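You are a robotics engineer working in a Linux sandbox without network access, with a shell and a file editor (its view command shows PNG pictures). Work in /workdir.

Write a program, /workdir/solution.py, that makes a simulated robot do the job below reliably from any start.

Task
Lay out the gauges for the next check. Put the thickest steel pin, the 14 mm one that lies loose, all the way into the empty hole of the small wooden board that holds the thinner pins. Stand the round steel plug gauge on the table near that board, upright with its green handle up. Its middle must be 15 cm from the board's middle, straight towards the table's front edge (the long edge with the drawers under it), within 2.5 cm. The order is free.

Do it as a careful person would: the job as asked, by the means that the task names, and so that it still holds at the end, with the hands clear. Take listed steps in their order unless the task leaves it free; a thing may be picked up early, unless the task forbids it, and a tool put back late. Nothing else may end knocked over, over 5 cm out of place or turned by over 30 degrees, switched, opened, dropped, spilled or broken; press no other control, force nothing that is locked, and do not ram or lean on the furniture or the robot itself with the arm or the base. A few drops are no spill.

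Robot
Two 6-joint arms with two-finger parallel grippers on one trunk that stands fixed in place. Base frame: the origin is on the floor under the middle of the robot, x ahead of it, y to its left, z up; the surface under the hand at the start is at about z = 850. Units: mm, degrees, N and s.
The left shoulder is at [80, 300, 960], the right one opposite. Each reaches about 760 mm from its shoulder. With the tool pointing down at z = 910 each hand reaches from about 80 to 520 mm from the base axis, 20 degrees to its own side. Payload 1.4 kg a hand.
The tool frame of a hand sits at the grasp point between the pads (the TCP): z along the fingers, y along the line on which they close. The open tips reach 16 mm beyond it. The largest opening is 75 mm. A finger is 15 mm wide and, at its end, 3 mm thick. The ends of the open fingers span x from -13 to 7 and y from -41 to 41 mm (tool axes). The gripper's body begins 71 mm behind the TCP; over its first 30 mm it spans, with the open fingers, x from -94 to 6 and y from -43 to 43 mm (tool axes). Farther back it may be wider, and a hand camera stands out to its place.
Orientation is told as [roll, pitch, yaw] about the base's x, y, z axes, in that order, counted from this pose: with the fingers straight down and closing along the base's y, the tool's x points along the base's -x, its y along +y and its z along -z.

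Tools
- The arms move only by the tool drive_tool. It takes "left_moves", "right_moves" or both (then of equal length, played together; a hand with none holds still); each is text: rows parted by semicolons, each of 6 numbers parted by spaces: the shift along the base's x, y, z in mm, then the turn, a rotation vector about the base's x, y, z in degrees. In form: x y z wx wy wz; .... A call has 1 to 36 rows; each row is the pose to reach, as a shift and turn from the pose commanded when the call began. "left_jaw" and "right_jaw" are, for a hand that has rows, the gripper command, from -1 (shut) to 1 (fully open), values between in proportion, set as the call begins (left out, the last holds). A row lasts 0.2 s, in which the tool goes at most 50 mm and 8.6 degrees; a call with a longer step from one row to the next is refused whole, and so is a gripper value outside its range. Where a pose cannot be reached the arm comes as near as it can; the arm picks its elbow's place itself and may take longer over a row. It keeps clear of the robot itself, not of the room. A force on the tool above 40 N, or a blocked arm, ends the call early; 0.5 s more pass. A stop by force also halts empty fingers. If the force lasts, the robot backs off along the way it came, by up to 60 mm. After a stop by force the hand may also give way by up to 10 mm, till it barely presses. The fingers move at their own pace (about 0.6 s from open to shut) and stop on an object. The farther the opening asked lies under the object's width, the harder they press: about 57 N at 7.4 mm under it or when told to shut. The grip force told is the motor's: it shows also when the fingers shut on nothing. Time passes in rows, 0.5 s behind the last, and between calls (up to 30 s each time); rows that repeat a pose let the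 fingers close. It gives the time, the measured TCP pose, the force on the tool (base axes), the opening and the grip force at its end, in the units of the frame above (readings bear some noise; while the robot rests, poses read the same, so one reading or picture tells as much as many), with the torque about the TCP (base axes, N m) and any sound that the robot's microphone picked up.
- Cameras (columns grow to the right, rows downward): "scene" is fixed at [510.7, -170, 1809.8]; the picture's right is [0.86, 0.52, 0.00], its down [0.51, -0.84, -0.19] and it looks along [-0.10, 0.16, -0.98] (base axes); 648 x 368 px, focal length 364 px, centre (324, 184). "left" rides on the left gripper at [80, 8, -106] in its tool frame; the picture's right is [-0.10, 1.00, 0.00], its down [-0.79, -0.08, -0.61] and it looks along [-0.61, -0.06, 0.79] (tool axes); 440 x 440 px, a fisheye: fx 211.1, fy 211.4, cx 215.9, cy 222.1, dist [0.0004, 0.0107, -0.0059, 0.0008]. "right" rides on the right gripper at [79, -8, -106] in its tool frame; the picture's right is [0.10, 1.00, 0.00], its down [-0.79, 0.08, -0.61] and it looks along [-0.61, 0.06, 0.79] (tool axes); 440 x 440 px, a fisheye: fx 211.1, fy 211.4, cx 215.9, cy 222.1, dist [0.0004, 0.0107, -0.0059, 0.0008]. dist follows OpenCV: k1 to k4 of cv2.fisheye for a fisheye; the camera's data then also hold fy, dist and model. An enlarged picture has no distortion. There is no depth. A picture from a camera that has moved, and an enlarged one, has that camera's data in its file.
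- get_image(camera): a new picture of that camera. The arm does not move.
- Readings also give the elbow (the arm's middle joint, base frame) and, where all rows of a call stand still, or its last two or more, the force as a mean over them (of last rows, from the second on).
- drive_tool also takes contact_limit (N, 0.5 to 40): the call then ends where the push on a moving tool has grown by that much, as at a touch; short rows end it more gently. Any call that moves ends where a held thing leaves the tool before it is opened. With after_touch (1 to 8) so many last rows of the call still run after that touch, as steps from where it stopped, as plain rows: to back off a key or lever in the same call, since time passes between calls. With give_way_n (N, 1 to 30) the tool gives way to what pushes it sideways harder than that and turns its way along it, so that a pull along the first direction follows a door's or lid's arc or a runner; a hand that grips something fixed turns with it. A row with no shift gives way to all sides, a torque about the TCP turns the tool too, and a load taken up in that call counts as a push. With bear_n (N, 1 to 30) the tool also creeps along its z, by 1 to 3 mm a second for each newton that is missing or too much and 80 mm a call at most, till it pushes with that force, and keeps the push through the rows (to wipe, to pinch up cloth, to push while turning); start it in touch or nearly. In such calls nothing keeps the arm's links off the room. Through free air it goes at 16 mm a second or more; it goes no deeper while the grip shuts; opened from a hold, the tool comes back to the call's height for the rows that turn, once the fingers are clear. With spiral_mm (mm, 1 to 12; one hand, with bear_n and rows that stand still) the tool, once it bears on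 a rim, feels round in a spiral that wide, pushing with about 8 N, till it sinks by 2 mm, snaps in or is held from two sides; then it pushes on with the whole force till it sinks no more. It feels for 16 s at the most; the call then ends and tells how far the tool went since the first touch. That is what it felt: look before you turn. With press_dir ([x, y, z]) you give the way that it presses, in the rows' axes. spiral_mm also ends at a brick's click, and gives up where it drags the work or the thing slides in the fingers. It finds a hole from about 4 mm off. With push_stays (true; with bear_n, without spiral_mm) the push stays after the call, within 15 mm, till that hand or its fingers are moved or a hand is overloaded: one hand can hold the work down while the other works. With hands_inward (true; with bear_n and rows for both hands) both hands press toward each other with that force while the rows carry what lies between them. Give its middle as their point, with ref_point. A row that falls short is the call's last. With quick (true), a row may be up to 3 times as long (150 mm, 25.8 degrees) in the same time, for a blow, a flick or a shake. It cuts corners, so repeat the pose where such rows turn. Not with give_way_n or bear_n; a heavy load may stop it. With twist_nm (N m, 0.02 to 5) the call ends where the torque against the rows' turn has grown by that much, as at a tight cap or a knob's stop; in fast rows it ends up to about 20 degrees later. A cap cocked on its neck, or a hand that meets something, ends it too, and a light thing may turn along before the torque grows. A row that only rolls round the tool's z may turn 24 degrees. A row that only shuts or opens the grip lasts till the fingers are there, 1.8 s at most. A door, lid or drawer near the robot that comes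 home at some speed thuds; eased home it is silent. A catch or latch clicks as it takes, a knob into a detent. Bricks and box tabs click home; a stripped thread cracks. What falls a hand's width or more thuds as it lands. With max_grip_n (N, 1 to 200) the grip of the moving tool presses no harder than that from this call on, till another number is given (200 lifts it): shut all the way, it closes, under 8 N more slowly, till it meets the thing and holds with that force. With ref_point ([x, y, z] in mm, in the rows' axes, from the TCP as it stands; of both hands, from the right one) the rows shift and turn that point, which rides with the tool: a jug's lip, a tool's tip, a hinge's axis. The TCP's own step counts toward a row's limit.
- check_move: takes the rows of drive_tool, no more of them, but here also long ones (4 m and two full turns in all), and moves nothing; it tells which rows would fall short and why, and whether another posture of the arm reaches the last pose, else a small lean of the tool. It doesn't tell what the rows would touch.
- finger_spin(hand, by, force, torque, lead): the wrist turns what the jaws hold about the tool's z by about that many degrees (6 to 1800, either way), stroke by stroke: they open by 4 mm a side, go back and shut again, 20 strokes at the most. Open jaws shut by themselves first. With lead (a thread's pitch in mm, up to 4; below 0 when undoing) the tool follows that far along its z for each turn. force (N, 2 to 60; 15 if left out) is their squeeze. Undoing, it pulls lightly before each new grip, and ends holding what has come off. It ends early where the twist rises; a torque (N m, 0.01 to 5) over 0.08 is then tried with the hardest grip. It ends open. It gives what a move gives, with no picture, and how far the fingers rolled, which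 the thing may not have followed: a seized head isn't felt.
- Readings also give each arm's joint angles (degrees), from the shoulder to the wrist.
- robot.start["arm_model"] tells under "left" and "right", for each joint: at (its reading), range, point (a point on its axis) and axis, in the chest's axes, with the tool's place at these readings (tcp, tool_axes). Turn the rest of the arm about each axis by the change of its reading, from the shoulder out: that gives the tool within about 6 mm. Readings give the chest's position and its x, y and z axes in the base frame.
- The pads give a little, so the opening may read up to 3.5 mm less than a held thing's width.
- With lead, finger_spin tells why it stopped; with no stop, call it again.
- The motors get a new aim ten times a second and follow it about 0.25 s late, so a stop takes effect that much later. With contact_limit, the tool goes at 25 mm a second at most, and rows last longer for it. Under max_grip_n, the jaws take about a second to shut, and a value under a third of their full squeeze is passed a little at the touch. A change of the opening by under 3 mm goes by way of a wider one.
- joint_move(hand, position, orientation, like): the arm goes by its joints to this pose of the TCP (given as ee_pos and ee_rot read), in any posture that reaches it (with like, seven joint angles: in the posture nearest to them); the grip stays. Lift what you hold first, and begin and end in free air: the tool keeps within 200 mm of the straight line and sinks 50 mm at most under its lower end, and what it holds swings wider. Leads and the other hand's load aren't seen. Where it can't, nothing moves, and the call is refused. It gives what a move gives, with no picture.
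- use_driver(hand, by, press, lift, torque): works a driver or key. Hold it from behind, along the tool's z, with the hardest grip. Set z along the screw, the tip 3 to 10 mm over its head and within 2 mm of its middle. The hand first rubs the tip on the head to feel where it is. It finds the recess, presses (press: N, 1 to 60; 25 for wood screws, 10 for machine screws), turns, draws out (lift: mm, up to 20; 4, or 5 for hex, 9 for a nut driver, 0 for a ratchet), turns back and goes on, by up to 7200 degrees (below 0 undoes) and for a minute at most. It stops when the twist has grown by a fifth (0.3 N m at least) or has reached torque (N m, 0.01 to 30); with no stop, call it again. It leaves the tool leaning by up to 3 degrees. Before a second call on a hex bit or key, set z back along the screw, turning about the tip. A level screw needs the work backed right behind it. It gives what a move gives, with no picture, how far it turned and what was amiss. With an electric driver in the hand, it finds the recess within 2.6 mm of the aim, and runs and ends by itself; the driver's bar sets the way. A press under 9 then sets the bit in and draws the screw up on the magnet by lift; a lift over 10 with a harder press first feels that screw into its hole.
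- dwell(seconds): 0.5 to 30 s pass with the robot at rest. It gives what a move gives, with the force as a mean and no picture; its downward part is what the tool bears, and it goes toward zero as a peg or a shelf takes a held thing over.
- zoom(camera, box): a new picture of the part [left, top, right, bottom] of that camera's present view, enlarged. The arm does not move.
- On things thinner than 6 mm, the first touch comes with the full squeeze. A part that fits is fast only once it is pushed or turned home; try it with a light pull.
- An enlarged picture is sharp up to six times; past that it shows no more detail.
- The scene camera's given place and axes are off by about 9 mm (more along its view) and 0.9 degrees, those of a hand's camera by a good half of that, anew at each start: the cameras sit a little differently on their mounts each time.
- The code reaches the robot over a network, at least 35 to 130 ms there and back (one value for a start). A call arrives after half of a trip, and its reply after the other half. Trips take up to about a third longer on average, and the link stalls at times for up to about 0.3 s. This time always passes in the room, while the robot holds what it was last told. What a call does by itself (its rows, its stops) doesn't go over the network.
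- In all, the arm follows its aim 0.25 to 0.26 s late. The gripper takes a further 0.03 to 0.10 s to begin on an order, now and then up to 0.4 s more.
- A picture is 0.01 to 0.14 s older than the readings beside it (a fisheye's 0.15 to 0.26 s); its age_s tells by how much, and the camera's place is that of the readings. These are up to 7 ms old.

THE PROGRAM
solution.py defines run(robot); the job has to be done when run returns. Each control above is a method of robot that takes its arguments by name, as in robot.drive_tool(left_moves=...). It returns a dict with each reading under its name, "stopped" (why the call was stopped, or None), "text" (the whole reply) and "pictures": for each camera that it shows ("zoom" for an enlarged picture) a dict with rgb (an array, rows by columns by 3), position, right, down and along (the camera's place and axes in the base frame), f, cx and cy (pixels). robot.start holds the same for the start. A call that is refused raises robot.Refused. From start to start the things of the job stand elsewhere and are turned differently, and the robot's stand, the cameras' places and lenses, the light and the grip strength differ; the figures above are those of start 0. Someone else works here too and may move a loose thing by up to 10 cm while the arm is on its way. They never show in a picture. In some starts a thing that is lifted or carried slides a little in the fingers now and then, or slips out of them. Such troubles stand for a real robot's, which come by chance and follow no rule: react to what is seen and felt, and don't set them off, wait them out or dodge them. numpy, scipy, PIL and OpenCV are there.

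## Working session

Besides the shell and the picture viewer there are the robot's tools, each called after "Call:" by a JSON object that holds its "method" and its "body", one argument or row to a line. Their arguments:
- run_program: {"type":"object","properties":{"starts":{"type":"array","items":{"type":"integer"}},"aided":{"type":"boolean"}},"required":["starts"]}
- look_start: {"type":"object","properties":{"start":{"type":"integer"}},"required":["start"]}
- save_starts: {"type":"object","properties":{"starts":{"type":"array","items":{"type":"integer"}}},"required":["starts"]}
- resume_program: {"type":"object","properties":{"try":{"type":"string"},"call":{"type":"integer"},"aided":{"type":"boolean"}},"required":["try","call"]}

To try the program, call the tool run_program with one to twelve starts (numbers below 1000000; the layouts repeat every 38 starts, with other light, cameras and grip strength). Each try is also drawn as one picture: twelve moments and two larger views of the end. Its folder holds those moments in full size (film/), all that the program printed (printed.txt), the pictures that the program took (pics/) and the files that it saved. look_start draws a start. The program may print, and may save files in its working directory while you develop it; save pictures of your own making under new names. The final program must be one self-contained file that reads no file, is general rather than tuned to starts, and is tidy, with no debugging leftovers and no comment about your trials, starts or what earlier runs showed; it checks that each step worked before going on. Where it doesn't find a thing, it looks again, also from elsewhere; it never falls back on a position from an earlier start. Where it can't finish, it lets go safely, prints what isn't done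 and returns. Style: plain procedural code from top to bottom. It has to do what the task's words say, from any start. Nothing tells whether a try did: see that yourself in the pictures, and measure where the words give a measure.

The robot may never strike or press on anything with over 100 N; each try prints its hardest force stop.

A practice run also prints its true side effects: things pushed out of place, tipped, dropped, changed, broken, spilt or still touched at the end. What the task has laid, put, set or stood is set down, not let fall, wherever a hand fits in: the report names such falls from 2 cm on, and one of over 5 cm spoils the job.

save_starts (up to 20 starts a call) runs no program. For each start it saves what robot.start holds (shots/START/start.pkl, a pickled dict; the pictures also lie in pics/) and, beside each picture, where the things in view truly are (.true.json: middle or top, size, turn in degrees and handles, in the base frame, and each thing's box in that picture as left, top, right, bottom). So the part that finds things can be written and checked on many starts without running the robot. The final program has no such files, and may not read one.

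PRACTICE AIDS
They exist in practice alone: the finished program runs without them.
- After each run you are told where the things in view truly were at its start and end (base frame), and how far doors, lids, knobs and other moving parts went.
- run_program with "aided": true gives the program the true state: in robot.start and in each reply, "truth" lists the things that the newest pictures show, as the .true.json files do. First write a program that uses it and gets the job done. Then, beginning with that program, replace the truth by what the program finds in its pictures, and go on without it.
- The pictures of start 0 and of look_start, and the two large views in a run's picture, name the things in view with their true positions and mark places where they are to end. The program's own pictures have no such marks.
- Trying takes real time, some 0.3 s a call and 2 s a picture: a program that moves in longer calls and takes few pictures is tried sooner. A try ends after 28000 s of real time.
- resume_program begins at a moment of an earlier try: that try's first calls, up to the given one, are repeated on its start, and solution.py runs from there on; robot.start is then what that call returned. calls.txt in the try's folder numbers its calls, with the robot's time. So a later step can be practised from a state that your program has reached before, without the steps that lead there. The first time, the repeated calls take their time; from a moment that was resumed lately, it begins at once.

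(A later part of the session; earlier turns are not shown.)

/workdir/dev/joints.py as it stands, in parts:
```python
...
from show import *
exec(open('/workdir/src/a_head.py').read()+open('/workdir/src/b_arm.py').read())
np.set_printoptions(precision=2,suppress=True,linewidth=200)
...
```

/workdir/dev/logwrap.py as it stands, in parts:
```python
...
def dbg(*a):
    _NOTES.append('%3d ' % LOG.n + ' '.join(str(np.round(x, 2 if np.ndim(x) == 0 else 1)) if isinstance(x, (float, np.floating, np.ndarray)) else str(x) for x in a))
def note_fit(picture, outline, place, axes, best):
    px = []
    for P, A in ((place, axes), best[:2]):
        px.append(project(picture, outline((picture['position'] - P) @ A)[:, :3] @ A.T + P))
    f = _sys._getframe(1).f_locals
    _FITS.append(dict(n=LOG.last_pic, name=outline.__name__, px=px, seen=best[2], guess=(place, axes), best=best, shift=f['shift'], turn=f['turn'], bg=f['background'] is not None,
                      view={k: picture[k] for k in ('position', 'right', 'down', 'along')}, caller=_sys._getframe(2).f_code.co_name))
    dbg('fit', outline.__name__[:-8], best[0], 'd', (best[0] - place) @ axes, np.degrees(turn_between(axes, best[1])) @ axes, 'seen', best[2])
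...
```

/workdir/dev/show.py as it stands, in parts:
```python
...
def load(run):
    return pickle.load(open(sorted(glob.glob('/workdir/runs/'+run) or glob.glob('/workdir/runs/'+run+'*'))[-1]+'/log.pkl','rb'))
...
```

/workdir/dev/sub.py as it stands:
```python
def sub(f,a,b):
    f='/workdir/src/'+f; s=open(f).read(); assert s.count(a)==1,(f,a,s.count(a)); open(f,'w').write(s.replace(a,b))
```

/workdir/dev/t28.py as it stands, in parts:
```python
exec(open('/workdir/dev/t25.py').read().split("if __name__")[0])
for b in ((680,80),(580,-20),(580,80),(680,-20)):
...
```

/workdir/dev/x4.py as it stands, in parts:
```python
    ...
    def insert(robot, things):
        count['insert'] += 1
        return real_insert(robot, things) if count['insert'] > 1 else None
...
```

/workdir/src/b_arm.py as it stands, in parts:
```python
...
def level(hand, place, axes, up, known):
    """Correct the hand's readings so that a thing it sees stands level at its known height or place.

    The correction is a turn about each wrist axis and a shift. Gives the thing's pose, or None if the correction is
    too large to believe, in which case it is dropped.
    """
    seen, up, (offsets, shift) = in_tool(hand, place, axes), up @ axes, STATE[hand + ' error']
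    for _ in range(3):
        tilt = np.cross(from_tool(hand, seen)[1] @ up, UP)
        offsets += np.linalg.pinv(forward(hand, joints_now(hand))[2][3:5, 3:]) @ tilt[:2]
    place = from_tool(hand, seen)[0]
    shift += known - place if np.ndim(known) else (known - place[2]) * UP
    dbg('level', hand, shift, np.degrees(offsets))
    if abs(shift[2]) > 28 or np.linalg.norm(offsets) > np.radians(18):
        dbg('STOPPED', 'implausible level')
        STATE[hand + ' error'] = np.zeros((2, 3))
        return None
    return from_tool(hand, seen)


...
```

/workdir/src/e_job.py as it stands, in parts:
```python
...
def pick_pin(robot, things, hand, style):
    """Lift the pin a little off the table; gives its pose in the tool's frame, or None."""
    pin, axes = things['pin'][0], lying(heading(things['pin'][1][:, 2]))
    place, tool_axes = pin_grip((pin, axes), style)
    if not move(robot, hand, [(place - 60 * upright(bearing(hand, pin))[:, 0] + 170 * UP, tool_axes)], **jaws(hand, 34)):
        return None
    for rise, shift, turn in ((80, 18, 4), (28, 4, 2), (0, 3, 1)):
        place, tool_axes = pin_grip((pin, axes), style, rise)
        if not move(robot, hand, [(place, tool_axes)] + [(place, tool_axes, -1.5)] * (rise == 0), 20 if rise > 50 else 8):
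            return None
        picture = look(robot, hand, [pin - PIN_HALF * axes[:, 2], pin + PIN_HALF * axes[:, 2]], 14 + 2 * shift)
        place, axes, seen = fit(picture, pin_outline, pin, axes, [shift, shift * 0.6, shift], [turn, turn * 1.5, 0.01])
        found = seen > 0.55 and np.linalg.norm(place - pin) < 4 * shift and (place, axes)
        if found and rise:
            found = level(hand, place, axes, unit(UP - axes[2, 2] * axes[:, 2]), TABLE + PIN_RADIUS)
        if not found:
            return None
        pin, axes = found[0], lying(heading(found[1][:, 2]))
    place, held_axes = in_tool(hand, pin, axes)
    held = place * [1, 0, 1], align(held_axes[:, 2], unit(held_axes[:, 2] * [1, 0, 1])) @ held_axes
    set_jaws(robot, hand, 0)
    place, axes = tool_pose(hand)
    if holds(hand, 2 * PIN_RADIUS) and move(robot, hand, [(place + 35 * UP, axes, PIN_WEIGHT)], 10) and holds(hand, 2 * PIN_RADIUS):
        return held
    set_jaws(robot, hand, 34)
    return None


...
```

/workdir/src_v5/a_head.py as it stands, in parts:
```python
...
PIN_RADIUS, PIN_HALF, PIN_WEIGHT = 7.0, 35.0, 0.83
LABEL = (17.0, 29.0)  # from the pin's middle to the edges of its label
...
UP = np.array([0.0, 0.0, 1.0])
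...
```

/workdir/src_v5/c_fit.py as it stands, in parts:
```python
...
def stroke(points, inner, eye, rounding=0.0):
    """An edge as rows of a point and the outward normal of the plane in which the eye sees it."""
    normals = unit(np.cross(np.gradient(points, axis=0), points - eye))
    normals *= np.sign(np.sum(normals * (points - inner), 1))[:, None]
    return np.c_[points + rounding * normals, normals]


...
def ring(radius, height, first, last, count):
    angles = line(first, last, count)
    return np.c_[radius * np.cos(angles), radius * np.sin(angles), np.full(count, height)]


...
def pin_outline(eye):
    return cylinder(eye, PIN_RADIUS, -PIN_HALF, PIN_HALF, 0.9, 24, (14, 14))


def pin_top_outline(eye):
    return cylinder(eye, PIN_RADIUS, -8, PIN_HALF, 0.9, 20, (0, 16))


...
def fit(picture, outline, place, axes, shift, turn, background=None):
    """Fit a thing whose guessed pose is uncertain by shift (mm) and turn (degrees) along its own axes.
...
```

View /workdir/pics/a.png

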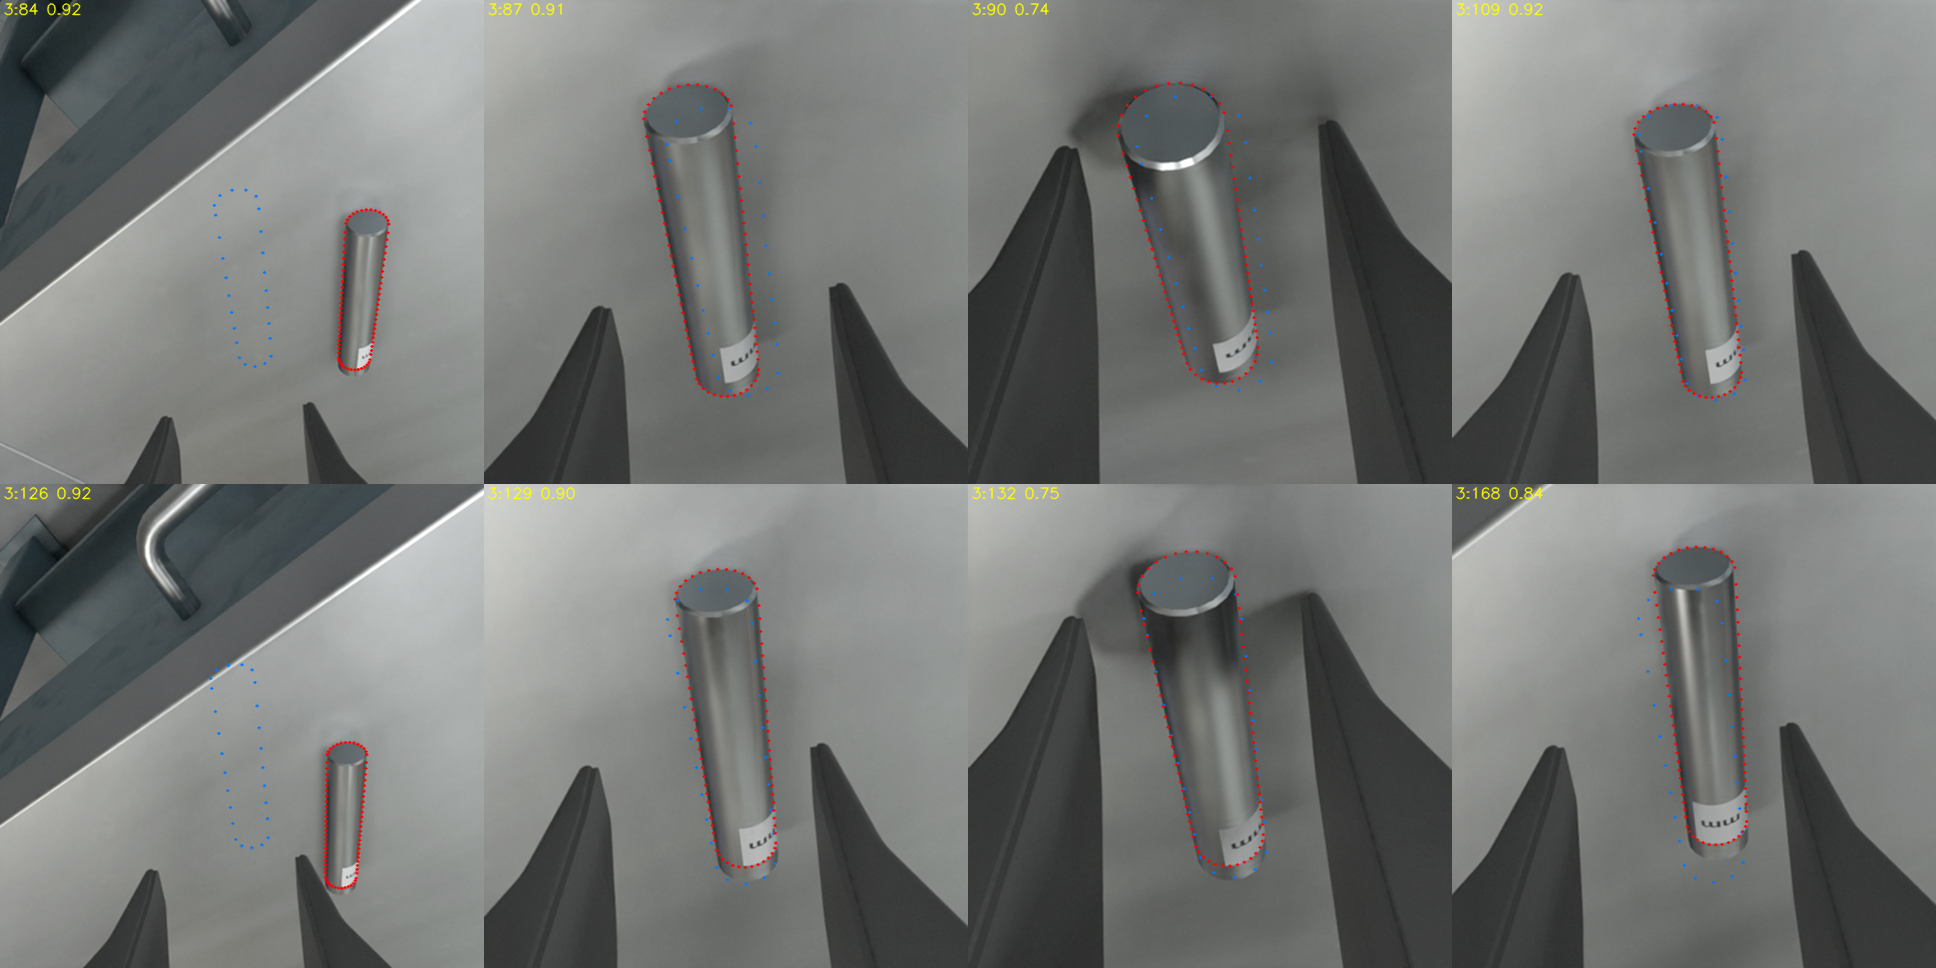

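```bash
cd /workdir; cat > /tmp/e.py <<'E'
import sys; sys.path.insert(0,'/workdir/dev')
from sub import sub
sub('c_fit.py','''def pin_top_outline(eye):
''','''def pin_and_label_outline(eye):
    """With the label's edges, so that they are not taken for the pin's end."""
    facing = np.arctan2(eye[1], eye[0])
    return np.vstack([pin_outline(eye)] + [stroke(ring(PIN_RADIUS, height, facing - 1.2, facing + 1.2, 8), 0 * UP, eye) for height in LABEL])


def pin_top_outline(eye):
''')
E
python3 /tmp/e.py
cat > dev/t32.py <<'E'
import glob,pickle,sys,cv2,numpy as np
g={}
exec(''.join(open(f).read() for f in sorted(glob.glob('/workdir/src/[a-f]_*.py')))+'\ndef dbg(*a):pass\ndef note_fit(*a):pass\n',g); globals().update({k:v for k,v in g.items() if k[0]!='_'})
np.set_printoptions(precision=1,suppress=True,linewidth=200)
for d in sorted(sum((glob.glob('/workdir/runs/'+r) for r in sys.argv[1].split(',')),[])):
    F=pickle.load(open(d+'/fits.pkl','rb')); L=pickle.load(open(d+'/log.pkl','rb')); by={e['n']:e for e in L}
    out=[]
    for f in F:
        if f['caller']=='pick_pin' and eval(sys.argv[2]):
            p=dict(by[f['n']]['r']['pictures']['zoom']); p['rgb']=cv2.imdecode(p['rgb'],1)[...,::-1].copy()
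            Au=np.array([f['view'][k] for k in('right','down','along')]).T; Ar=np.array([p[k] for k in('right','down','along')]).T
            p.update(f['view']); b=fit(p,pin_and_label_outline,*f['guess'],f['shift'],f['turn'])
            t=[np.degrees(np.arcsin((Ar@(x[1][:,2]@Au))[2])) for x in (f['best'],b)]
            out.append('%d/%d: %.1f(%d)>%.1f(%d)'%(f['n'],f['shift'][0],t[0],100*f['best'][2],t[1],100*b[2]))
    print(d[14:],'  '.join(out))
E
(python3 dev/t32.py "029_start3,030*,021_start23" "f['n']<200" > /tmp/o1 &  python3 dev/t32.py "028_start20,028_start7,029_start20" "f['n']<300" > /tmp/o2; wait); cat /tmp/o1 /tmp/o2
```

```text
021_start23 69/18: 0.5(98)>0.5(82)  72/4: 0.7(96)>0.6(78)  75/3: 0.7(86)>0.7(69)  87/18: 0.8(96)>1.0(78)  90/4: 0.8(93)>0.8(75)  93/3: 0.4(89)>0.4(72)  131/18: -0.1(97)>-0.2(82)  134/4: 0.0(93)>0.0(76)  137/3: -0.1(92)>-0.1(74)  153/18: -2.5(52)>0.1(74)  162/18: -5.7(58)>5.0(69)  165/4: -6.0(55)>-6.0(43)  168/3: -6.2(48)>-6.1(31)  177/18: -5.6(63)>-2.7(72)  180/4: -1.8(79)>-1.9(65)  183/3: -1.3(76)>-1.3(55)  198/18: -5.0(51)>-0.5(77)
029_start3 54/18: -4.9(86)>-4.7(73)  57/4: -5.2(91)>-5.2(75)  60/3: -5.3(88)>-5.3(74)  106/18: -5.2(86)>-5.1(80)  109/4: -5.0(92)>-5.0(86)  112/3: -5.1(73)>-5.1(72)  126/18: -9.3(91)>-5.0(83)  129/4: -9.8(90)>-5.7(84)  132/3: -9.2(75)>-6.8(68)  146/18: -11.4(85)>-11.3(74)  149/4: -9.6(61)>-9.3(59)  152/3: -9.9(71)>-8.2(56)  165/18: -11.1(72)>-7.2(40)  168/4: -12.5(84)>-8.4(74)  171/3: -11.2(70)>-11.2(59)  185/18: -15.9(55)>-15.1(45)  188/4: -16.0(34)>-15.8(28)  198/18: -20.9(59)>-21.6(52)
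030_start0 55/18: -1.9(97)>-1.9(82)  58/4: -2.5(87)>-2.5(72)  61/3: -2.7(87)>-2.7(72)  100/18: -6.3(92)>-2.3(85)  103/4: -2.6(84)>-2.6(81)  106/3: -2.6(79)>-2.6(75)
030_start20 55/18: -0.3(95)>-0.3(81)  58/4: -0.2(91)>-0.2(76)  61/3: -0.1(77)>-0.1(64)  102/18: -0.5(93)>-0.5(88)  105/4: -0.2(91)>-0.3(85)  108/3: -0.3(83)>-0.3(77)
030_start3 34/18: -4.7(86)>-4.7(72)  37/4: -5.0(90)>-5.0(74)  40/3: -5.3(87)>-5.3(72)  84/18: -9.0(91)>-5.1(82)  87/4: -5.2(91)>-5.2(85)  90/3: -5.2(74)>-5.2(73)
028_start20 56/18: -0.4(95)>-0.5(81)  59/4: -0.3(91)>-0.3(75)  62/3: -0.2(74)>-0.2(61)  102/18: -0.5(93)>-0.6(88)  105/4: -0.2(89)>-0.2(86)  108/3: -0.4(84)>-0.4(80)  129/18: -6.7(95)>-1.1(89)  132/4: -7.5(94)>-2.2(94)  135/3: -6.5(84)>-6.6(72)  156/18: -8.6(93)>-3.0(88)  159/4: -9.4(93)>-4.0(93)  162/3: -7.8(77)>-8.3(64)  187/18: -9.4(94)>-3.9(84)  190/4: -5.9(82)>-5.5(82)  193/3: -6.5(80)>-4.1(70)  218/18: -13.7(93)>-2.8(89)  221/4: -14.0(65)>-13.3(51)  224/3: -14.0(70)>-12.8(55)  249/18: -16.5(90)>-11.7(79)  252/4: -16.8(59)>-17.4(40)  255/3: -16.9(51)>-16.8(42)  267/18: -20.0(95)>-16.7(75)  283/18: -20.3(96)>-16.6(76)  295/18: -24.7(95)>-16.6(76)
028_start7 34/18: -0.2(97)>-0.2(80)  37/4: 0.3(95)>0.3(79)  40/3: 0.4(88)>0.4(73)  82/18: -4.4(96)>0.7(90)  85/4: -4.6(94)>0.1(89)  88/3: -3.5(81)>-3.5(70)
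029_start20 70/18: -0.3(95)>-0.3(80)  73/4: -0.1(89)>-0.1(73)  76/3: -0.1(74)>-0.1(62)  90/18: -0.1(96)>-0.0(82)  93/4: 0.3(89)>0.3(73)  96/3: -0.1(78)>-0.1(64)  136/18: -0.4(93)>-0.5(83)  139/4: -0.2(89)>-0.2(78)  142/3: -0.3(80)>-0.4(71)  160/18: -0.7(92)>-0.7(82)  163/4: -0.6(90)>-0.6(78)  166/3: -0.5(85)>-0.5(75)  180/18: -0.9(94)>-0.9(83)  183/4: -0.6(88)>-0.6(77)  186/3: -0.5(76)>-0.5(67)  201/18: 0.2(80)>1.2(81)  204/4: 0.3(83)>1.0(80)  207/3: 0.4(71)>1.0(75)  224/18: 0.1(61)>-1.1(60)  227/4: -0.5(74)>-0.8(63)  230/3: 0.1(76)>0.3(67)  247/18: 0.7(96)>1.0(86)  250/4: 0.9(95)>1.3(83)  253/3: 0.9(91)>1.2(83)  288/18: 1.3(96)>1.2(86)  291/4: 1.0(96)>1.2(85)  294/3: 1.1(94)>1.3(83)
```

```bash
cd /workdir; cat > /tmp/e.py <<'E'
import sys; sys.path.insert(0,'/workdir/dev')
from sub import sub
sub('e_job.py',"fit(picture, pin_outline, pin, axes, [shift, shift * 0.6, shift]","fit(picture, pin_and_label_outline, pin, axes, [shift, shift * 0.6, shift]")
sub('e_job.py',"found = seen > 0.55 and np.linalg.norm(place - pin)","found = seen > 0.48 and np.linalg.norm(place - pin)")
sub('b_arm.py',"abs(shift[2]) > 28 or np.linalg.norm(offsets) > np.radians(18)","abs(shift[2]) > 25 or np.linalg.norm(offsets) > np.radians(14)")
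E
python3 /tmp/e.py; cat dev/x5.py; dev/build.sh
```

```text
def experiment(robot):
    g = globals(); real_move = move; done = []
    stage = int(abs(robot.start['left_ee_pos'][0]) * 10 + abs(robot.start['right_ee_pos'][2]) * 10) % 4
    def drop(hand):
        dbg('LAY', 'DROP', stage, tool_pose(hand)[0]); done.append(1); set_jaws(robot, hand, 30); set_jaws(robot, hand, 0)
    def mv(robot, hand, *a, **k):
        r = real_move(robot, hand, *a, **k); caller = _sys._getframe(1).f_code.co_name
        if not done and holds(hand, 14):
            if (stage, hand, caller) in ((0, 'left', 'hand_over'), (1, 'right', 'insert_pin'), (2, 'right', 'hover')): drop(hand)
        if not done and stage == 3 and hand == 'left' and caller == 'park' and holds('right', 14): drop('right')
        return r
    g.update(move=mv)
    _main(robot)
_main = run
1087 solution.py
```

Call:
{"method": "run_program", "body": {
  "starts": [2003,2011,2022,2029,2035,2047],
  "aided": true
}}

```text
start 2003: the program ran to its end; ended at 203 s after 129 calls; force stops 0; side effects: none; picture: runs/031_start2003/film.png
truly, at the start (base frame, mm): pin gauge middle [435.0, 150.0, 857.0], turned -90.0 degrees; 14 mm hole top [630.0, -34.0, 858.0], turned -90.0 degrees; plug gauge middle [575.0, -150.0, 912.0], turned -56.0 degrees; loading table top [690.0, 271.0, 850.0], turned -90.0 degrees; tool holder middle [380.0, -505.0, 937.0], turned -90.0 degrees; tool holder rack middle [485.0, -505.0, 881.0], turned 0.0 degrees; tool holder middle [520.0, -505.0, 945.0], turned -90.0 degrees; tool holder middle [590.0, -505.0, 949.0], turned -90.0 degrees; right table drawer middle [482.0, -60.0, 726.0], slid to 0.0 (shut 0.0, open 320.0); pin gauge middle [630.0, 94.0, 893.0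], turned -90.0 degrees; pin gauge middle [630.0, 62.0, 893.0], turned -90.0 degrees; left table drawer middle [482.0, 590.0, 726.0], slid to 0.0 (shut 0.0, open 320.0); pin gauge middle [630.0, 30.0, 893.0], turned -90.0 degrees; pin gauge block middle [630.0, 30.0, 865.0], turned -90.0 degrees; pin gauge middle [630.0, -2.0, 893.0], turned -90.0 degrees; bronze sleeve middle [825.0, -350.0, 877.0], turned -70.0 degrees
truly, at the end (base frame, mm): pin gauge middle [624.0, -36.0, 893.0], turned 0.0 degrees; 14 mm hole top [624.0, -36.0, 858.0], turned -92.0 degrees; plug gauge middle [479.0, 30.0, 912.0], turned -27.0 degrees; loading table top [690.0, 271.0, 850.0], turned -90.0 degrees; tool holder middle [380.0, -505.0, 937.0], turned -90.0 degrees; tool holder middle [520.0, -505.0, 945.0], turned -90.0 degrees; tool holder rack middle [485.0, -505.0, 881.0], turned 0.0 degrees; tool holder middle [590.0, -505.0, 949.0], turned -90.0 degrees
truly, parts that move: right table drawer slides from 0 (shut) to 320 (open) mm: 0 at the start, 0 to 0 on the way, 0 at the end; left table drawer slides from 0 (shut) to 320 (open) mm: 0 at the start, 0 to 0 on the way, 0 at the end

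start 2011: the program ran to its end; ended at 167 s after 105 calls; force stops 0; side effects: none; picture: runs/031_start2011/film.png
truly, at the start (base frame, mm): pin gauge middle [435.0, 150.0, 857.0], turned -90.0 degrees; 14 mm hole top [630.0, -34.0, 858.0], turned -90.0 degrees; plug gauge middle [553.0, -165.0, 912.0], turned -180.0 degrees; loading table top [690.0, 271.0, 850.0], turned -90.0 degrees; tool holder middle [380.0, -505.0, 937.0], turned -90.0 degrees; tool holder rack middle [485.0, -505.0, 881.0], turned 0.0 degrees; tool holder middle [520.0, -505.0, 945.0], turned -90.0 degrees; tool holder middle [590.0, -505.0, 949.0], turned -90.0 degrees; right table drawer middle [482.0, -60.0, 726.0], slid to 0.0 (shut 0.0, open 320.0); pin gauge middle [630.0, 94.0, 893.0], turned -90.0 degrees; pin gauge middle [630.0, 62.0, 893.0], turned -90.0 degrees; left table drawer middle [482.0, 590.0, 726.0], slid to 0.0 (shut 0.0, open 320.0); pin gauge middle [630.0, 30.0, 893.0], turned -90.0 degrees; pin gauge block middle [630.0, 30.0, 865.0], turned -90.0 degrees; pin gauge middle [630.0, -2.0, 893.0], turned -90.0 degrees; bronze sleeve middle [825.0, -350.0, 877.0], turned -70.0 degrees
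truly, at the end (base frame, mm): pin gauge middle [623.0, -35.0, 893.0], turned -12.0 degrees; 14 mm hole top [623.0, -35.0, 858.0], turned -93.0 degrees; plug gauge middle [483.0, 31.0, 912.0], turned -161.0 degrees; loading table top [690.0, 271.0, 850.0], turned -90.0 degrees; tool holder middle [380.0, -505.0, 937.0], turned -90.0 degrees; tool holder middle [520.0, -505.0, 945.0], turned -90.0 degrees; tool holder rack middle [485.0, -505.0, 881.0], turned 0.0 degrees; tool holder middle [590.0, -505.0, 949.0], turned -90.0 degrees
truly, parts that move: right table drawer slides from 0 (shut) to 320 (open) mm: 0 at the start, 0 to 0 on the way, 0 at the end; left table drawer slides from 0 (shut) to 320 (open) mm: 0 at the start, 0 to 0 on the way, 0 at the end

start 2022: the program ran to its end; ended at 163 s after 104 calls; force stops 0; side effects: none; picture: runs/031_start2022/film.png
truly, at the start (base frame, mm): pin gauge middle [435.0, 150.0, 857.0], turned -90.0 degrees; 14 mm hole top [630.0, -34.0, 858.0], turned -90.0 degrees; plug gauge middle [483.0, -191.0, 912.0], turned -81.0 degrees; loading table top [690.0, 271.0, 850.0], turned -90.0 degrees; tool holder middle [380.0, -505.0, 937.0], turned -90.0 degrees; tool holder rack middle [485.0, -505.0, 881.0], turned 0.0 degrees; tool holder middle [520.0, -505.0, 945.0], turned -90.0 degrees; tool holder middle [590.0, -505.0, 949.0], turned -90.0 degrees; right table drawer middle [482.0, -60.0, 726.0], slid to 0.0 (shut 0.0, open 320.0); pin gauge middle [630.0, 94.0, 893.0], turned -90.0 degrees; pin gauge middle [630.0, 62.0, 893.0], turned -90.0 degrees; left table drawer middle [482.0, 590.0, 726.0], slid to 0.0 (shut 0.0, open 320.0); pin gauge middle [630.0, 30.0, 893.0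], turned -90.0 degrees; pin gauge block middle [630.0, 30.0, 865.0], turned -90.0 degrees; pin gauge middle [630.0, -2.0, 893.0], turned -90.0 degrees; bronze sleeve middle [825.0, -350.0, 877.0], turned -70.0 degrees
truly, at the end (base frame, mm): pin gauge middle [625.0, -36.0, 893.0], turned -10.0 degrees; 14 mm hole top [625.0, -36.0, 858.0], turned -92.0 degrees; plug gauge middle [476.0, 31.0, 912.0], turned -56.0 degrees; loading table top [690.0, 271.0, 850.0], turned -90.0 degrees; tool holder middle [380.0, -505.0, 937.0], turned -90.0 degrees; tool holder middle [520.0, -505.0, 945.0], turned -90.0 degrees; tool holder rack middle [485.0, -505.0, 881.0], turned 0.0 degrees; tool holder middle [590.0, -505.0, 949.0], turned -90.0 degrees
truly, parts that move: right table drawer slides from 0 (shut) to 320 (open) mm: 0 at the start, 0 to 0 on the way, 0 at the end; left table drawer slides from 0 (shut) to 320 (open) mm: 0 at the start, 0 to 0 on the way, 0 at the end

start 2029: the program ran to its end; ended at 291 s after 187 calls; force stops 0; side effects: none; picture: runs/031_start2029/film.png
truly, at the start (base frame, mm): pin gauge middle [435.0, 150.0, 857.0], turned -90.0 degrees; 14 mm hole top [630.0, -34.0, 858.0], turned -90.0 degrees; plug gauge middle [553.0, -247.0, 912.0], turned -66.0 degrees; loading table top [690.0, 271.0, 850.0], turned -90.0 degrees; tool holder middle [380.0, -505.0, 937.0], turned -90.0 degrees; tool holder rack middle [485.0, -505.0, 881.0], turned 0.0 degrees; tool holder middle [520.0, -505.0, 945.0], turned -90.0 degrees; tool holder middle [590.0, -505.0, 949.0], turned -90.0 degrees; right table drawer middle [482.0, -60.0, 726.0], slid to 0.0 (shut 0.0, open 320.0); pin gauge middle [630.0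, 94.0, 893.0], turned -90.0 degrees; pin gauge middle [630.0, 62.0, 893.0], turned -90.0 degrees; left table drawer middle [482.0, 590.0, 726.0], slid to 0.0 (shut 0.0, open 320.0); pin gauge middle [630.0, 30.0, 893.0], turned -90.0 degrees; pin gauge block middle [630.0, 30.0, 865.0], turned -90.0 degrees; pin gauge middle [630.0, -2.0, 893.0], turned -90.0 degrees; bronze sleeve middle [825.0, -350.0, 877.0], turned -70.0 degrees
truly, at the end (base frame, mm): pin gauge middle [627.0, -35.0, 893.0], turned -11.0 degrees; 14 mm hole top [627.0, -35.0, 858.0], turned -91.0 degrees; plug gauge middle [479.0, 27.0, 912.0], turned -30.0 degrees; tool holder middle [380.0, -505.0, 937.0], turned -90.0 degrees; tool holder middle [520.0, -505.0, 945.0], turned -90.0 degrees; tool holder rack middle [485.0, -505.0, 881.0], turned 0.0 degrees; tool holder middle [590.0, -505.0, 949.0], turned -90.0 degrees; pin gauge middle [629.0, 93.0, 893.0], turned -91.0 degrees; pin gauge middle [629.0, 61.0, 893.0], turned -91.0 degrees; pin gauge middle [628.0, 29.0, 893.0], turned -91.0 degrees; pin gauge middle [627.0, -3.0, 893.0], turned -91.0 degrees; pin gauge block middle [628.0, 29.0, 865.0], turned -91.0 degrees
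truly, parts that move: right table drawer slides from 0 (shut) to 320 (open) mm: 0 at the start, 0 to 0 on the way, 0 at the end; left table drawer slides from 0 (shut) to 320 (open) mm: 0 at the start, 0 to 0 on the way, 0 at the end

start 2035: the program ran to its end; ended at 161 s after 118 calls; force stops 0; side effects: none; picture: runs/031_start2035/film.png
truly, at the start (base frame, mm): pin gauge middle [435.0, 200.0, 857.0], turned -90.0 degrees; 14 mm hole top [630.0, 16.0, 858.0], turned -90.0 degrees; plug gauge middle [557.0, -155.0, 912.0], turned -12.0 degrees; loading table top [690.0, 321.0, 850.0], turned -90.0 degrees; tool holder middle [380.0, -455.0, 937.0], turned -90.0 degrees; tool holder rack middle [485.0, -455.0, 881.0], turned 0.0 degrees; tool holder middle [520.0, -455.0, 945.0], turned -90.0 degrees; tool holder middle [590.0, -455.0, 949.0], turned -90.0 degrees; pin gauge middle [630.0, 144.0, 893.0], turned -90.0 degrees; pin gauge middle [630.0, 112.0, 893.0], turned -90.0 degrees; pin gauge middle [630.0, 80.0, 893.0], turned -90.0 degrees; pin gauge block middle [630.0, 80.0, 865.0], turned -90.0 degrees; right table drawer middle [482.0, -10.0, 726.0], slid to 0.0 (shut 0.0, open 320.0); pin gauge middle [630.0, 48.0, 893.0], turned -90.0 degrees; left table drawer middle [482.0, 640.0, 726.0], slid to 0.0 (shut 0.0, open 320.0); bronze sleeve middle [825.0, -300.0, 877.0], turned -70.0 degrees
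truly, at the end (base frame, mm): pin gauge middle [910.0, 186.0, 857.0], turned -35.0 degrees; 14 mm hole top [630.0, 16.0, 858.0], turned -90.0 degrees; plug gauge middle [479.0, 83.0, 912.0], turned 21.0 degrees; loading table top [690.0, 321.0, 850.0], turned -90.0 degrees; tool holder middle [380.0, -455.0, 937.0], turned -90.0 degrees; tool holder middle [520.0, -455.0, 945.0], turned -90.0 degrees; tool holder rack middle [485.0, -455.0, 881.0], turned 0.0 degrees; pin gauge middle [630.0, 144.0, 893.0], turned -90.0 degrees; tool holder middle [590.0, -455.0, 949.0], turned -90.0 degrees
truly, parts that move: right table drawer slides from 0 (shut) to 320 (open) mm: 0 at the start, 0 to 0 on the way, 0 at the end; left table drawer slides from 0 (shut) to 320 (open) mm: 0 at the start, 0 to 0 on the way, 0 at the end
Not done: the 14 mm pin is not all the way in its hole.

start 2047: the program ran to its end; ended at 246 s after 145 calls; force stops 0; side effects: none; picture: runs/031_start2047/film.png
truly, at the start (base frame, mm): pin gauge middle [485.0, 200.0, 857.0], turned -90.0 degrees; 14 mm hole top [680.0, 16.0, 858.0], turned -90.0 degrees; plug gauge middle [595.0, -134.0, 912.0], turned 170.0 degrees; loading table top [740.0, 321.0, 850.0], turned -90.0 degrees; tool holder middle [430.0, -455.0, 937.0], turned -90.0 degrees; tool holder rack middle [535.0, -455.0, 881.0], turned 0.0 degrees; tool holder middle [570.0, -455.0, 945.0], turned -90.0 degrees; tool holder middle [640.0, -455.0, 949.0], turned -90.0 degrees; pin gauge middle [680.0, 144.0, 893.0], turned -90.0 degrees; pin gauge middle [680.0, 112.0, 893.0], turned -90.0 degrees; right table drawer middle [532.0, -10.0, 726.0], slid to 0.0 (shut 0.0, open 320.0); pin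 gauge middle [680.0, 80.0, 893.0], turned -90.0 degrees; pin gauge block middle [680.0, 80.0, 865.0], turned -90.0 degrees; pin gauge middle [680.0, 48.0, 893.0], turned -90.0 degrees; left table drawer middle [532.0, 640.0, 726.0], slid to 0.0 (shut 0.0, open 320.0)
truly, at the end (base frame, mm): pin gauge middle [675.0, 14.0, 893.0], turned -33.0 degrees; 14 mm hole top [675.0, 14.0, 858.0], turned -92.0 degrees; plug gauge middle [530.0, 76.0, 912.0], turned -164.0 degrees; loading table top [740.0, 321.0, 850.0], turned -90.0 degrees; tool holder middle [430.0, -455.0, 937.0], turned -90.0 degrees; tool holder middle [570.0, -455.0, 945.0], turned -90.0 degrees; tool holder rack middle [535.0, -455.0, 881.0], turned 0.0 degrees; tool holder middle [640.0, -455.0, 949.0], turned -90.0 degrees
truly, parts that move: right table drawer slides from 0 (shut) to 320 (open) mm: 0 at the start, 0 to 0 on the way, 0 at the end; left table drawer slides from 0 (shut) to 320 (open) mm: 0 at the start, 0 to 0 on the way, 0 at the end
```

```bash
cd /workdir; python3 dev/digest.py "031*"; awk '$1>=28' runs/031_start2035/notes.txt | grep -v "^ *[0-9]* fit plug\|fit board" | cut -c1-190 | head -70
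```

```text
== 031_start2003 calibra: 89-93 confirm:board_and_hole 80-94 confirm:plug 82-89 confirm:pin 32-99 move_pl:plug 77-84 pick_pi:pin_and_label 71-84 hand_ov:pin_top 73-85 see_pin:pin 71-82 see_boa:board_and_hole 86-87 see_pin:pin_top 80-89 see_boa:board 82-82
    L-0.08 R11[ 93 -180  0] !!22 STOPPED stopped in row 14 (right hand): the held thing left the tool; the commanded pose is L-0.09 R30[ 87 -178   0] L-0.06 R49[-2 -0 0] grip('left',(1,-1,8,0)) !!62 STOPPED stopped in row 9 (left hand): the held thing left the tool; the commanded pose is n L0.03 R69[-2 -0 0] grip('left',(1,-1,15,0)) o46 o30 o2 Ldown 0.01 t-35,-10,78 t2,0,14 t3,-2,-1 t-4,-1,-3 t-7,0,-16 t-6,-0,-24 t-3,-0,-22 END 22.02 [1.5 1.4 0.5] held [19.7 -0.5 12.1] TILT 0
== 031_start2011 calibra: 89-91 confirm:board_and_hole 23-82 confirm:plug 4-78 confirm:pin 83-84 move_pl:plug 25-83 pick_pi:pin_and_label 72-87 hand_ov:pin_top 77-82 see_pin:pin 69-77 see_boa:board_and_hole 80-84 see_pin:pin_top 61-74 see_boa:board 75-75
    L-0.0 R13[ 68 -197  3] L-0.03 R23[ -23 -169  2] L0.04 R43[0 2 3] grip('left',(1,-1,8,0)) o51 o28 o2 Ldown 0.01 t-42,-17,82 t4,-6,17 t4,-0,-1 t-4,0,-3 t-7,-0,-15 t-7,1,-24 t-1,-0,-22 END 22.06 [4.5 3.4 3.5] held [21.8  0.5 15. ] TILT 0
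== 031_start2022 calibra: 91-94 confirm:board_and_hole 83-99 confirm:plug 87-91 confirm:pin 9-74 move_pl:plug 71-81 pick_pi:pin_and_label 72-83 hand_ov:pin_top 79-96 see_pin:pin 73-74 see_boa:board_and_hole 87-88 see_pin:pin_top 73-96 see_boa:board 84-84
    L-0.07 R15[  2 -221  1] L-0.03 R38[-3 -0 0] grip('left',(1,-1,8,0)) o60 o15 o3 o4 o0 Ldown 0.01 t-41,-6,82 t5,3,16 t6,-1,0 t-3,-1,-3 t-6,-2,-14 t-6,-2,-24 t-2,-0,-22 END 22.36 [-0.6  1.   0.3] held [19.5 -0.8 15.9] TILT 0
== 031_start2029 calibra: 91-94 confirm:board_and_hole 0-92 confirm:plug 70-75 confirm:pin 35-94 move_pl:plug 70-85 pick_pi:pin_and_label 77-86 hand_ov:pin_top 73-88 see_pin:pin 69-82 see_boa:board_and_hole 83-84 see_pin:pin_top 83-95 see_boa:board 71-71
    L-0.01 R30[ 79 -273  0] L0.04 R71[-13  0 -0] L0.02 R110[-2 -1 0] grip('left',(1,-1,8,0)) o56 o22 o1 Ldown 0.02 t-36,11,88 t4,-3,15 t4,-1,-1 t-4,1,-3 t-8,1,-15 t-6,1,-21 t-2,-0,-22 END 22.26 [ 0.2 -1.4 -0. ] held [16.4 -0.7 12.3] TILT 0
== 031_start2035 calibra: 91-91 confirm:board_and_hole 83-91 confirm:plug 6-77 confirm:pin 7-81 move_pl:plug 75-81 pick_pi:pin_and_label 71-87
    L-0.0 R12[ 77 -232  -2] !!23 STOPPED stopped in row 18 (right hand): the held thing left the tool; the commanded pose is L-0.01 R32[ 41 -148  -1] L0.01 R51[ 0 2 -1] grip('left',(1,-1,8,0)) !!64 SOUND heard: thud !!64 STOPPED stopped in row 29 (left hand): the held thing left the tool; the commanded pose is END None [ 0.5  2.  -1.5] held [16.4 -0.7 12.3] TILT 90
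== 031_start2047 calibra: 91-95 confirm:board_and_hole 88-98 confirm:plug 3-79 confirm:pin 95-98 move_pl:plug 75-76 pick_pi:pin_and_label 68-81 hand_ov:pin_top 49-88 see_pin:pin 68-79 see_boa:board_and_hole 83-92 see_pin:pin_top 75-81 see_boa:board 93-93
    L-0.01 R11[ 64 -214  1] L-0.02 R31[ 0 -3 2] grip('left',(1,-1,8,0)) o63 o27 o7 o6 o8 !!66 LAY left [488.4 260.2 866.7] L0.0 R76[ 0 -4 2] grip('left',(1,-1,8,0)) o49 o26 o3 o5 o3 o2 Ldown 0.01 t-57,3,80 t3,-1,15 t6,1,-0 t-4,0,-3 t-3,1,-11 t-4,2,-24 t-1,-0,-22 END 21.97 [ 3.5 -1.4  2.8] held [19.9  0.2 11.1] TILT 0
 31 fit pin [452.4 218.  855.2] d [-2.  -1.8  0.4] [ 0.   0.1 -0. ] seen 0.81
 32 LABEL -0.01 [-1. -0.  0.]
 32 SURVEY scene board [645.22  99.92 876.51] plug [536.69 -48.74 848.12] edge [352.    99.92 850.  ] out [-1. -0. -0.] pin [452.41 217.96 855.15]
 32 ROUND 22 plug off [  41.5 -148.7   -1.9] spot [495.2  99.9 850. ]
 33 move right [ 470.3  -83.7 1030.1] miss [ 1.4  1.2 -1.2] [ 0.3 -0.1 -0.1]
 35 level right [ 0.   0.  -0.2] [ 0.3  1.7 -2.2]
 36 move right [487.9 -87.8 980. ] miss [-1.2 -0.1 -3. ] [-0.1  0.2 -0.2]
 38 level right [ 0.   0.  -0.4] [ 0.3  1.7 -2.1]
 39 move right [523.1 -72.4 952. ] miss [ 1.3 -1.4  0.3] [-0.2  0.2 -0.4]
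 41 level right [ 0.   0.  -0.8] [ 0.   1.7 -2.1]
 42 jaws right 20.1
 43 move right [481.6  78.2 952. ] miss [ -0.1  -4.5 -12.1] [-1.9  1.3 -0.5]
 44 jaws right 75.0
 45 move right [445.2  47.6 990. ] miss [-1.2 -0.9  4.2] [ 0.3 -0.2 -0. ]
 46 move right [ 300. -370. 1090.] miss [ 0.2  2.4 -1.3] [0.5 0.2 0.2]
 47 TRUE pin [435.0, 200.0, 857.0] yaw -90.0 tilt 90; plug [479.0, 83.0, 912.0] yaw 21.0 tilt 0
 50 fit pin [452.4 218.  855.1] d [-2.  -1.9  0.4] [ 0.   0.1 -0. ] seen 0.81
 51 LABEL 0.01 [-1. -0.  0.]
 51 SURVEY scene board [645.25  99.91 876.43] plug [495.78 101.9  848.51] edge [352.    99.91 850.  ] out [-1. -0. -0.] pin [452.41 217.97 855.14]
 51 ROUND 21 plug off [ 0.5  2.  -1.5] spot [495.8 101.9 848.5]
 51 grip ('left', (1, -1, 8, 0))
 52 move left [ 416.3  230.3 1034.7] miss [ 1.6 -0.6  1.4] [-0.1  0.4  0. ]
 53 move left [475.1 218.  944.7] miss [-1.6  1.3 -1.2] [0.3 0.2 0.1]
 55 fit pin_and_label [433.3 200.8 857.7] d [17.1  2.5 19.2] [-0.5 -1.7  0. ] seen 0.88
 55 level left [ 0.   0.  -0.3] [-0.5  0.1 -0. ]
 56 move left [456.7 200.2 894.5] miss [-1.3 -0.6  1.9] [ 0.2 -0.2 -0. ]
 58 fit pin_and_label [435.9 200.7 857. ] d [ 0.   0.  -1.8] [-0.3 -0.1 -0. ] seen 0.81
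 58 level left [ 0.   0.  -0.2] [-0.8  0.2 -0. ]
 59 move left [458.7 200.1 866.5] miss [0.5 1.6 1.2] [-0.1 -0.1 -0.1]
 61 fit pin_and_label [436.5 200.8 856.7] d [-0.1 -0.3 -0.4] [-0.2  0.  -0. ] seen 0.72
 62 jaws left 13.0
 63 move left [458.1 198.  900.3] miss [-0.7  2.7  0.1] [-0.  -0.2  0.1]
 64 SOUND heard: thud
 64 STOPPED stopped in row 29 (left hand): the held thing left the tool; the commanded pose is now the measured one
 65 move left [ 300.  370. 1090.] miss [-0.6  1.2 -4.8] [-0.2  0.1  0.9]
 66 TRUE pin [910.0, 186.0, 857.0] yaw -35.0 tilt 90; plug [479.0, 83.0, 912.0] yaw 21.0 tilt 0
 69 fit pin [684.  148.7 856.7] d [  2.3  -0.3 -13.1] [ -0.  -10.2  -0. ] seen 0.41
 70 fit pin [ 862.9 -156.6  857.4] d [-0.6  0.4  4.9] [0.  0.5 0. ] seen 0.17
 71 fit pin [471.1  64.7 856.9] d [ 2.4 -0.1 -2.4] [ 0.   1.7 -0. ] seen 0.1
 72 fit pin [ 854.  -236.2  859.1] d [ -3.3   2.1 -26. ] [ 0.  12.2 -0. ] seen 0.29
 73 fit pin [643.3 191.5 857.1] d [-5.5  0.1  0.6] [  0. -29.   0.] seen 0.28
 73 SURVEY scene board [645.25  99.91 876.43] plug [495.77 101.91 848.52] edge [352.    99.91 850.  ] out [-1. -0. -0.]
 74 move left [ 220.  480. 1140.] miss [-1.   0.1  2.7] [ 0.  -0.4  0.5]
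 75 move right [ 220. -480. 1140.] miss [ 1.1  2.7 -0.1] [ 0.2 -0.1  0.2]
 76 TRUE pin [910.0, 186.0, 857.0] yaw -35.0 tilt 90; plug [479.0, 83.0, 912.0] yaw 21.0 tilt 0
 78 fit pin [ 862.8 -156.6  857.4] d [-0.6  0.4  4.8] [0.  0.6 0. ] seen 0.18
 79 fit pin [669.5 150.  855.6] d [16.  -1.4 -7.4] [ -0.  -10.2  -0. ] seen 0.49
 80 fit pin [471.8  63.3 856.9] d [ 3.2 -0.1 -1.2] [ 0.   1.2 -0. ] seen 0.12
 81 fit pin [ 854.  -236.2  859.1] d [ -3.3   2.1 -26. ] [ 0.  12.1 -0. ] seen 0.29
 82 fit pin [653.1 188.3 857.7] d [-14.3   0.7   9.3] [ 0.  -7.3  0. ] seen 0.19
 82 SURVEY scene board [645.25  99.91 876.43] plug [495.77 101.91 848.52] edge [352.    99.91 850.  ] out [-1. -0. -0.]
 83 move right [ 300. -370. 1090.] miss [ 1.6 -1.4  1.6] [-0.3 -0.2 -0. ]
 84 move left [ 330.  170. 1150.] miss [-0.1 -0.5 -0.3] [-0.4  0.3  0. ]
 86 TRUE pin [910.0, 186.0, 857.0] yaw -35.0 tilt 90; plug [479.0, 83.0, 912.0] yaw 21.0 tilt 0; board [630.0, 80.0, 865.0] yaw -90.0 tilt 0
 88 level left [11.8 29.8 -5.3] [-2.3 -0.2  0.4]
 92 fit pin [499.1 123.8 860.6] d [21.6  3.6 -5. ] [  0.3 -14.7   0. ] seen 0.23
 94 fit pin [ 813.2 -177.2  866. ] d [-16.5   9.   -7. ] [ 0.1  2.3 -0. ] seen 0.27
 96 fit pin [ 857.5 -172.3  863. ] d [  6.2   6.  -18.8] [ -0.1 -13.   -0. ] seen 0.44
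 98 fit pin [ 801.4 -258.3  860.4] d [-10.1   3.4  -4. ] [ 0.   2.9 -0. ] seen 0.32
100 fit pin [459.7  87.9 858.4] d [-10.1   1.4 -10. ] [-0.1 -5.2 -0. ] seen 0.18
100 SURVEY left board [645.25  99.91 876.43] plug [495.77 101.91 848.52] edge [352.    99.91 850.  ] out [-1. -0. -0.]
101 move left [ 300.  370. 1090.] miss [ 2.7  0.6 -2.2] [-0.   0.5  0.3]
102 move right [ 330. -170. 1150.] miss [ 1.1 -0.6 -1.7] [-0.2  0.   0.4]
104 TRUE pin [910.0, 186.0, 857.0] yaw -35.0 tilt 90; plug [479.0, 83.0, 912.0] yaw 21.0 tilt 0
106 level right [ 7.9 23.3 -4.1] [-0.9  1.6 -2.1]
110 fit pin [475.5  18.  860.4] d [-5.5  3.4 23.3] [-0.1 -0.1 -0. ] seen 0.07
112 fit pin [455.5  73.6 858.1] d [-13.5   1.1  -4.4] [-0.1 -4.2  0. ] seen 0.25
114 fit pin [470.4  71.3 859.9] d [-17.9   2.9  14.3] [ 0.  -3.2 -0. ] seen 0.2
116 fit pin [685.1  60.4 856.4] d [16.9 -0.6  2.4] [-0.4 -0.2 -0. ] seen 0.42
118 fit pin [ 859.4 -163.   857.8] d [ 4.7  0.8 -2.3] [ 0.2 13.5 -0. ] seen 0.43
```

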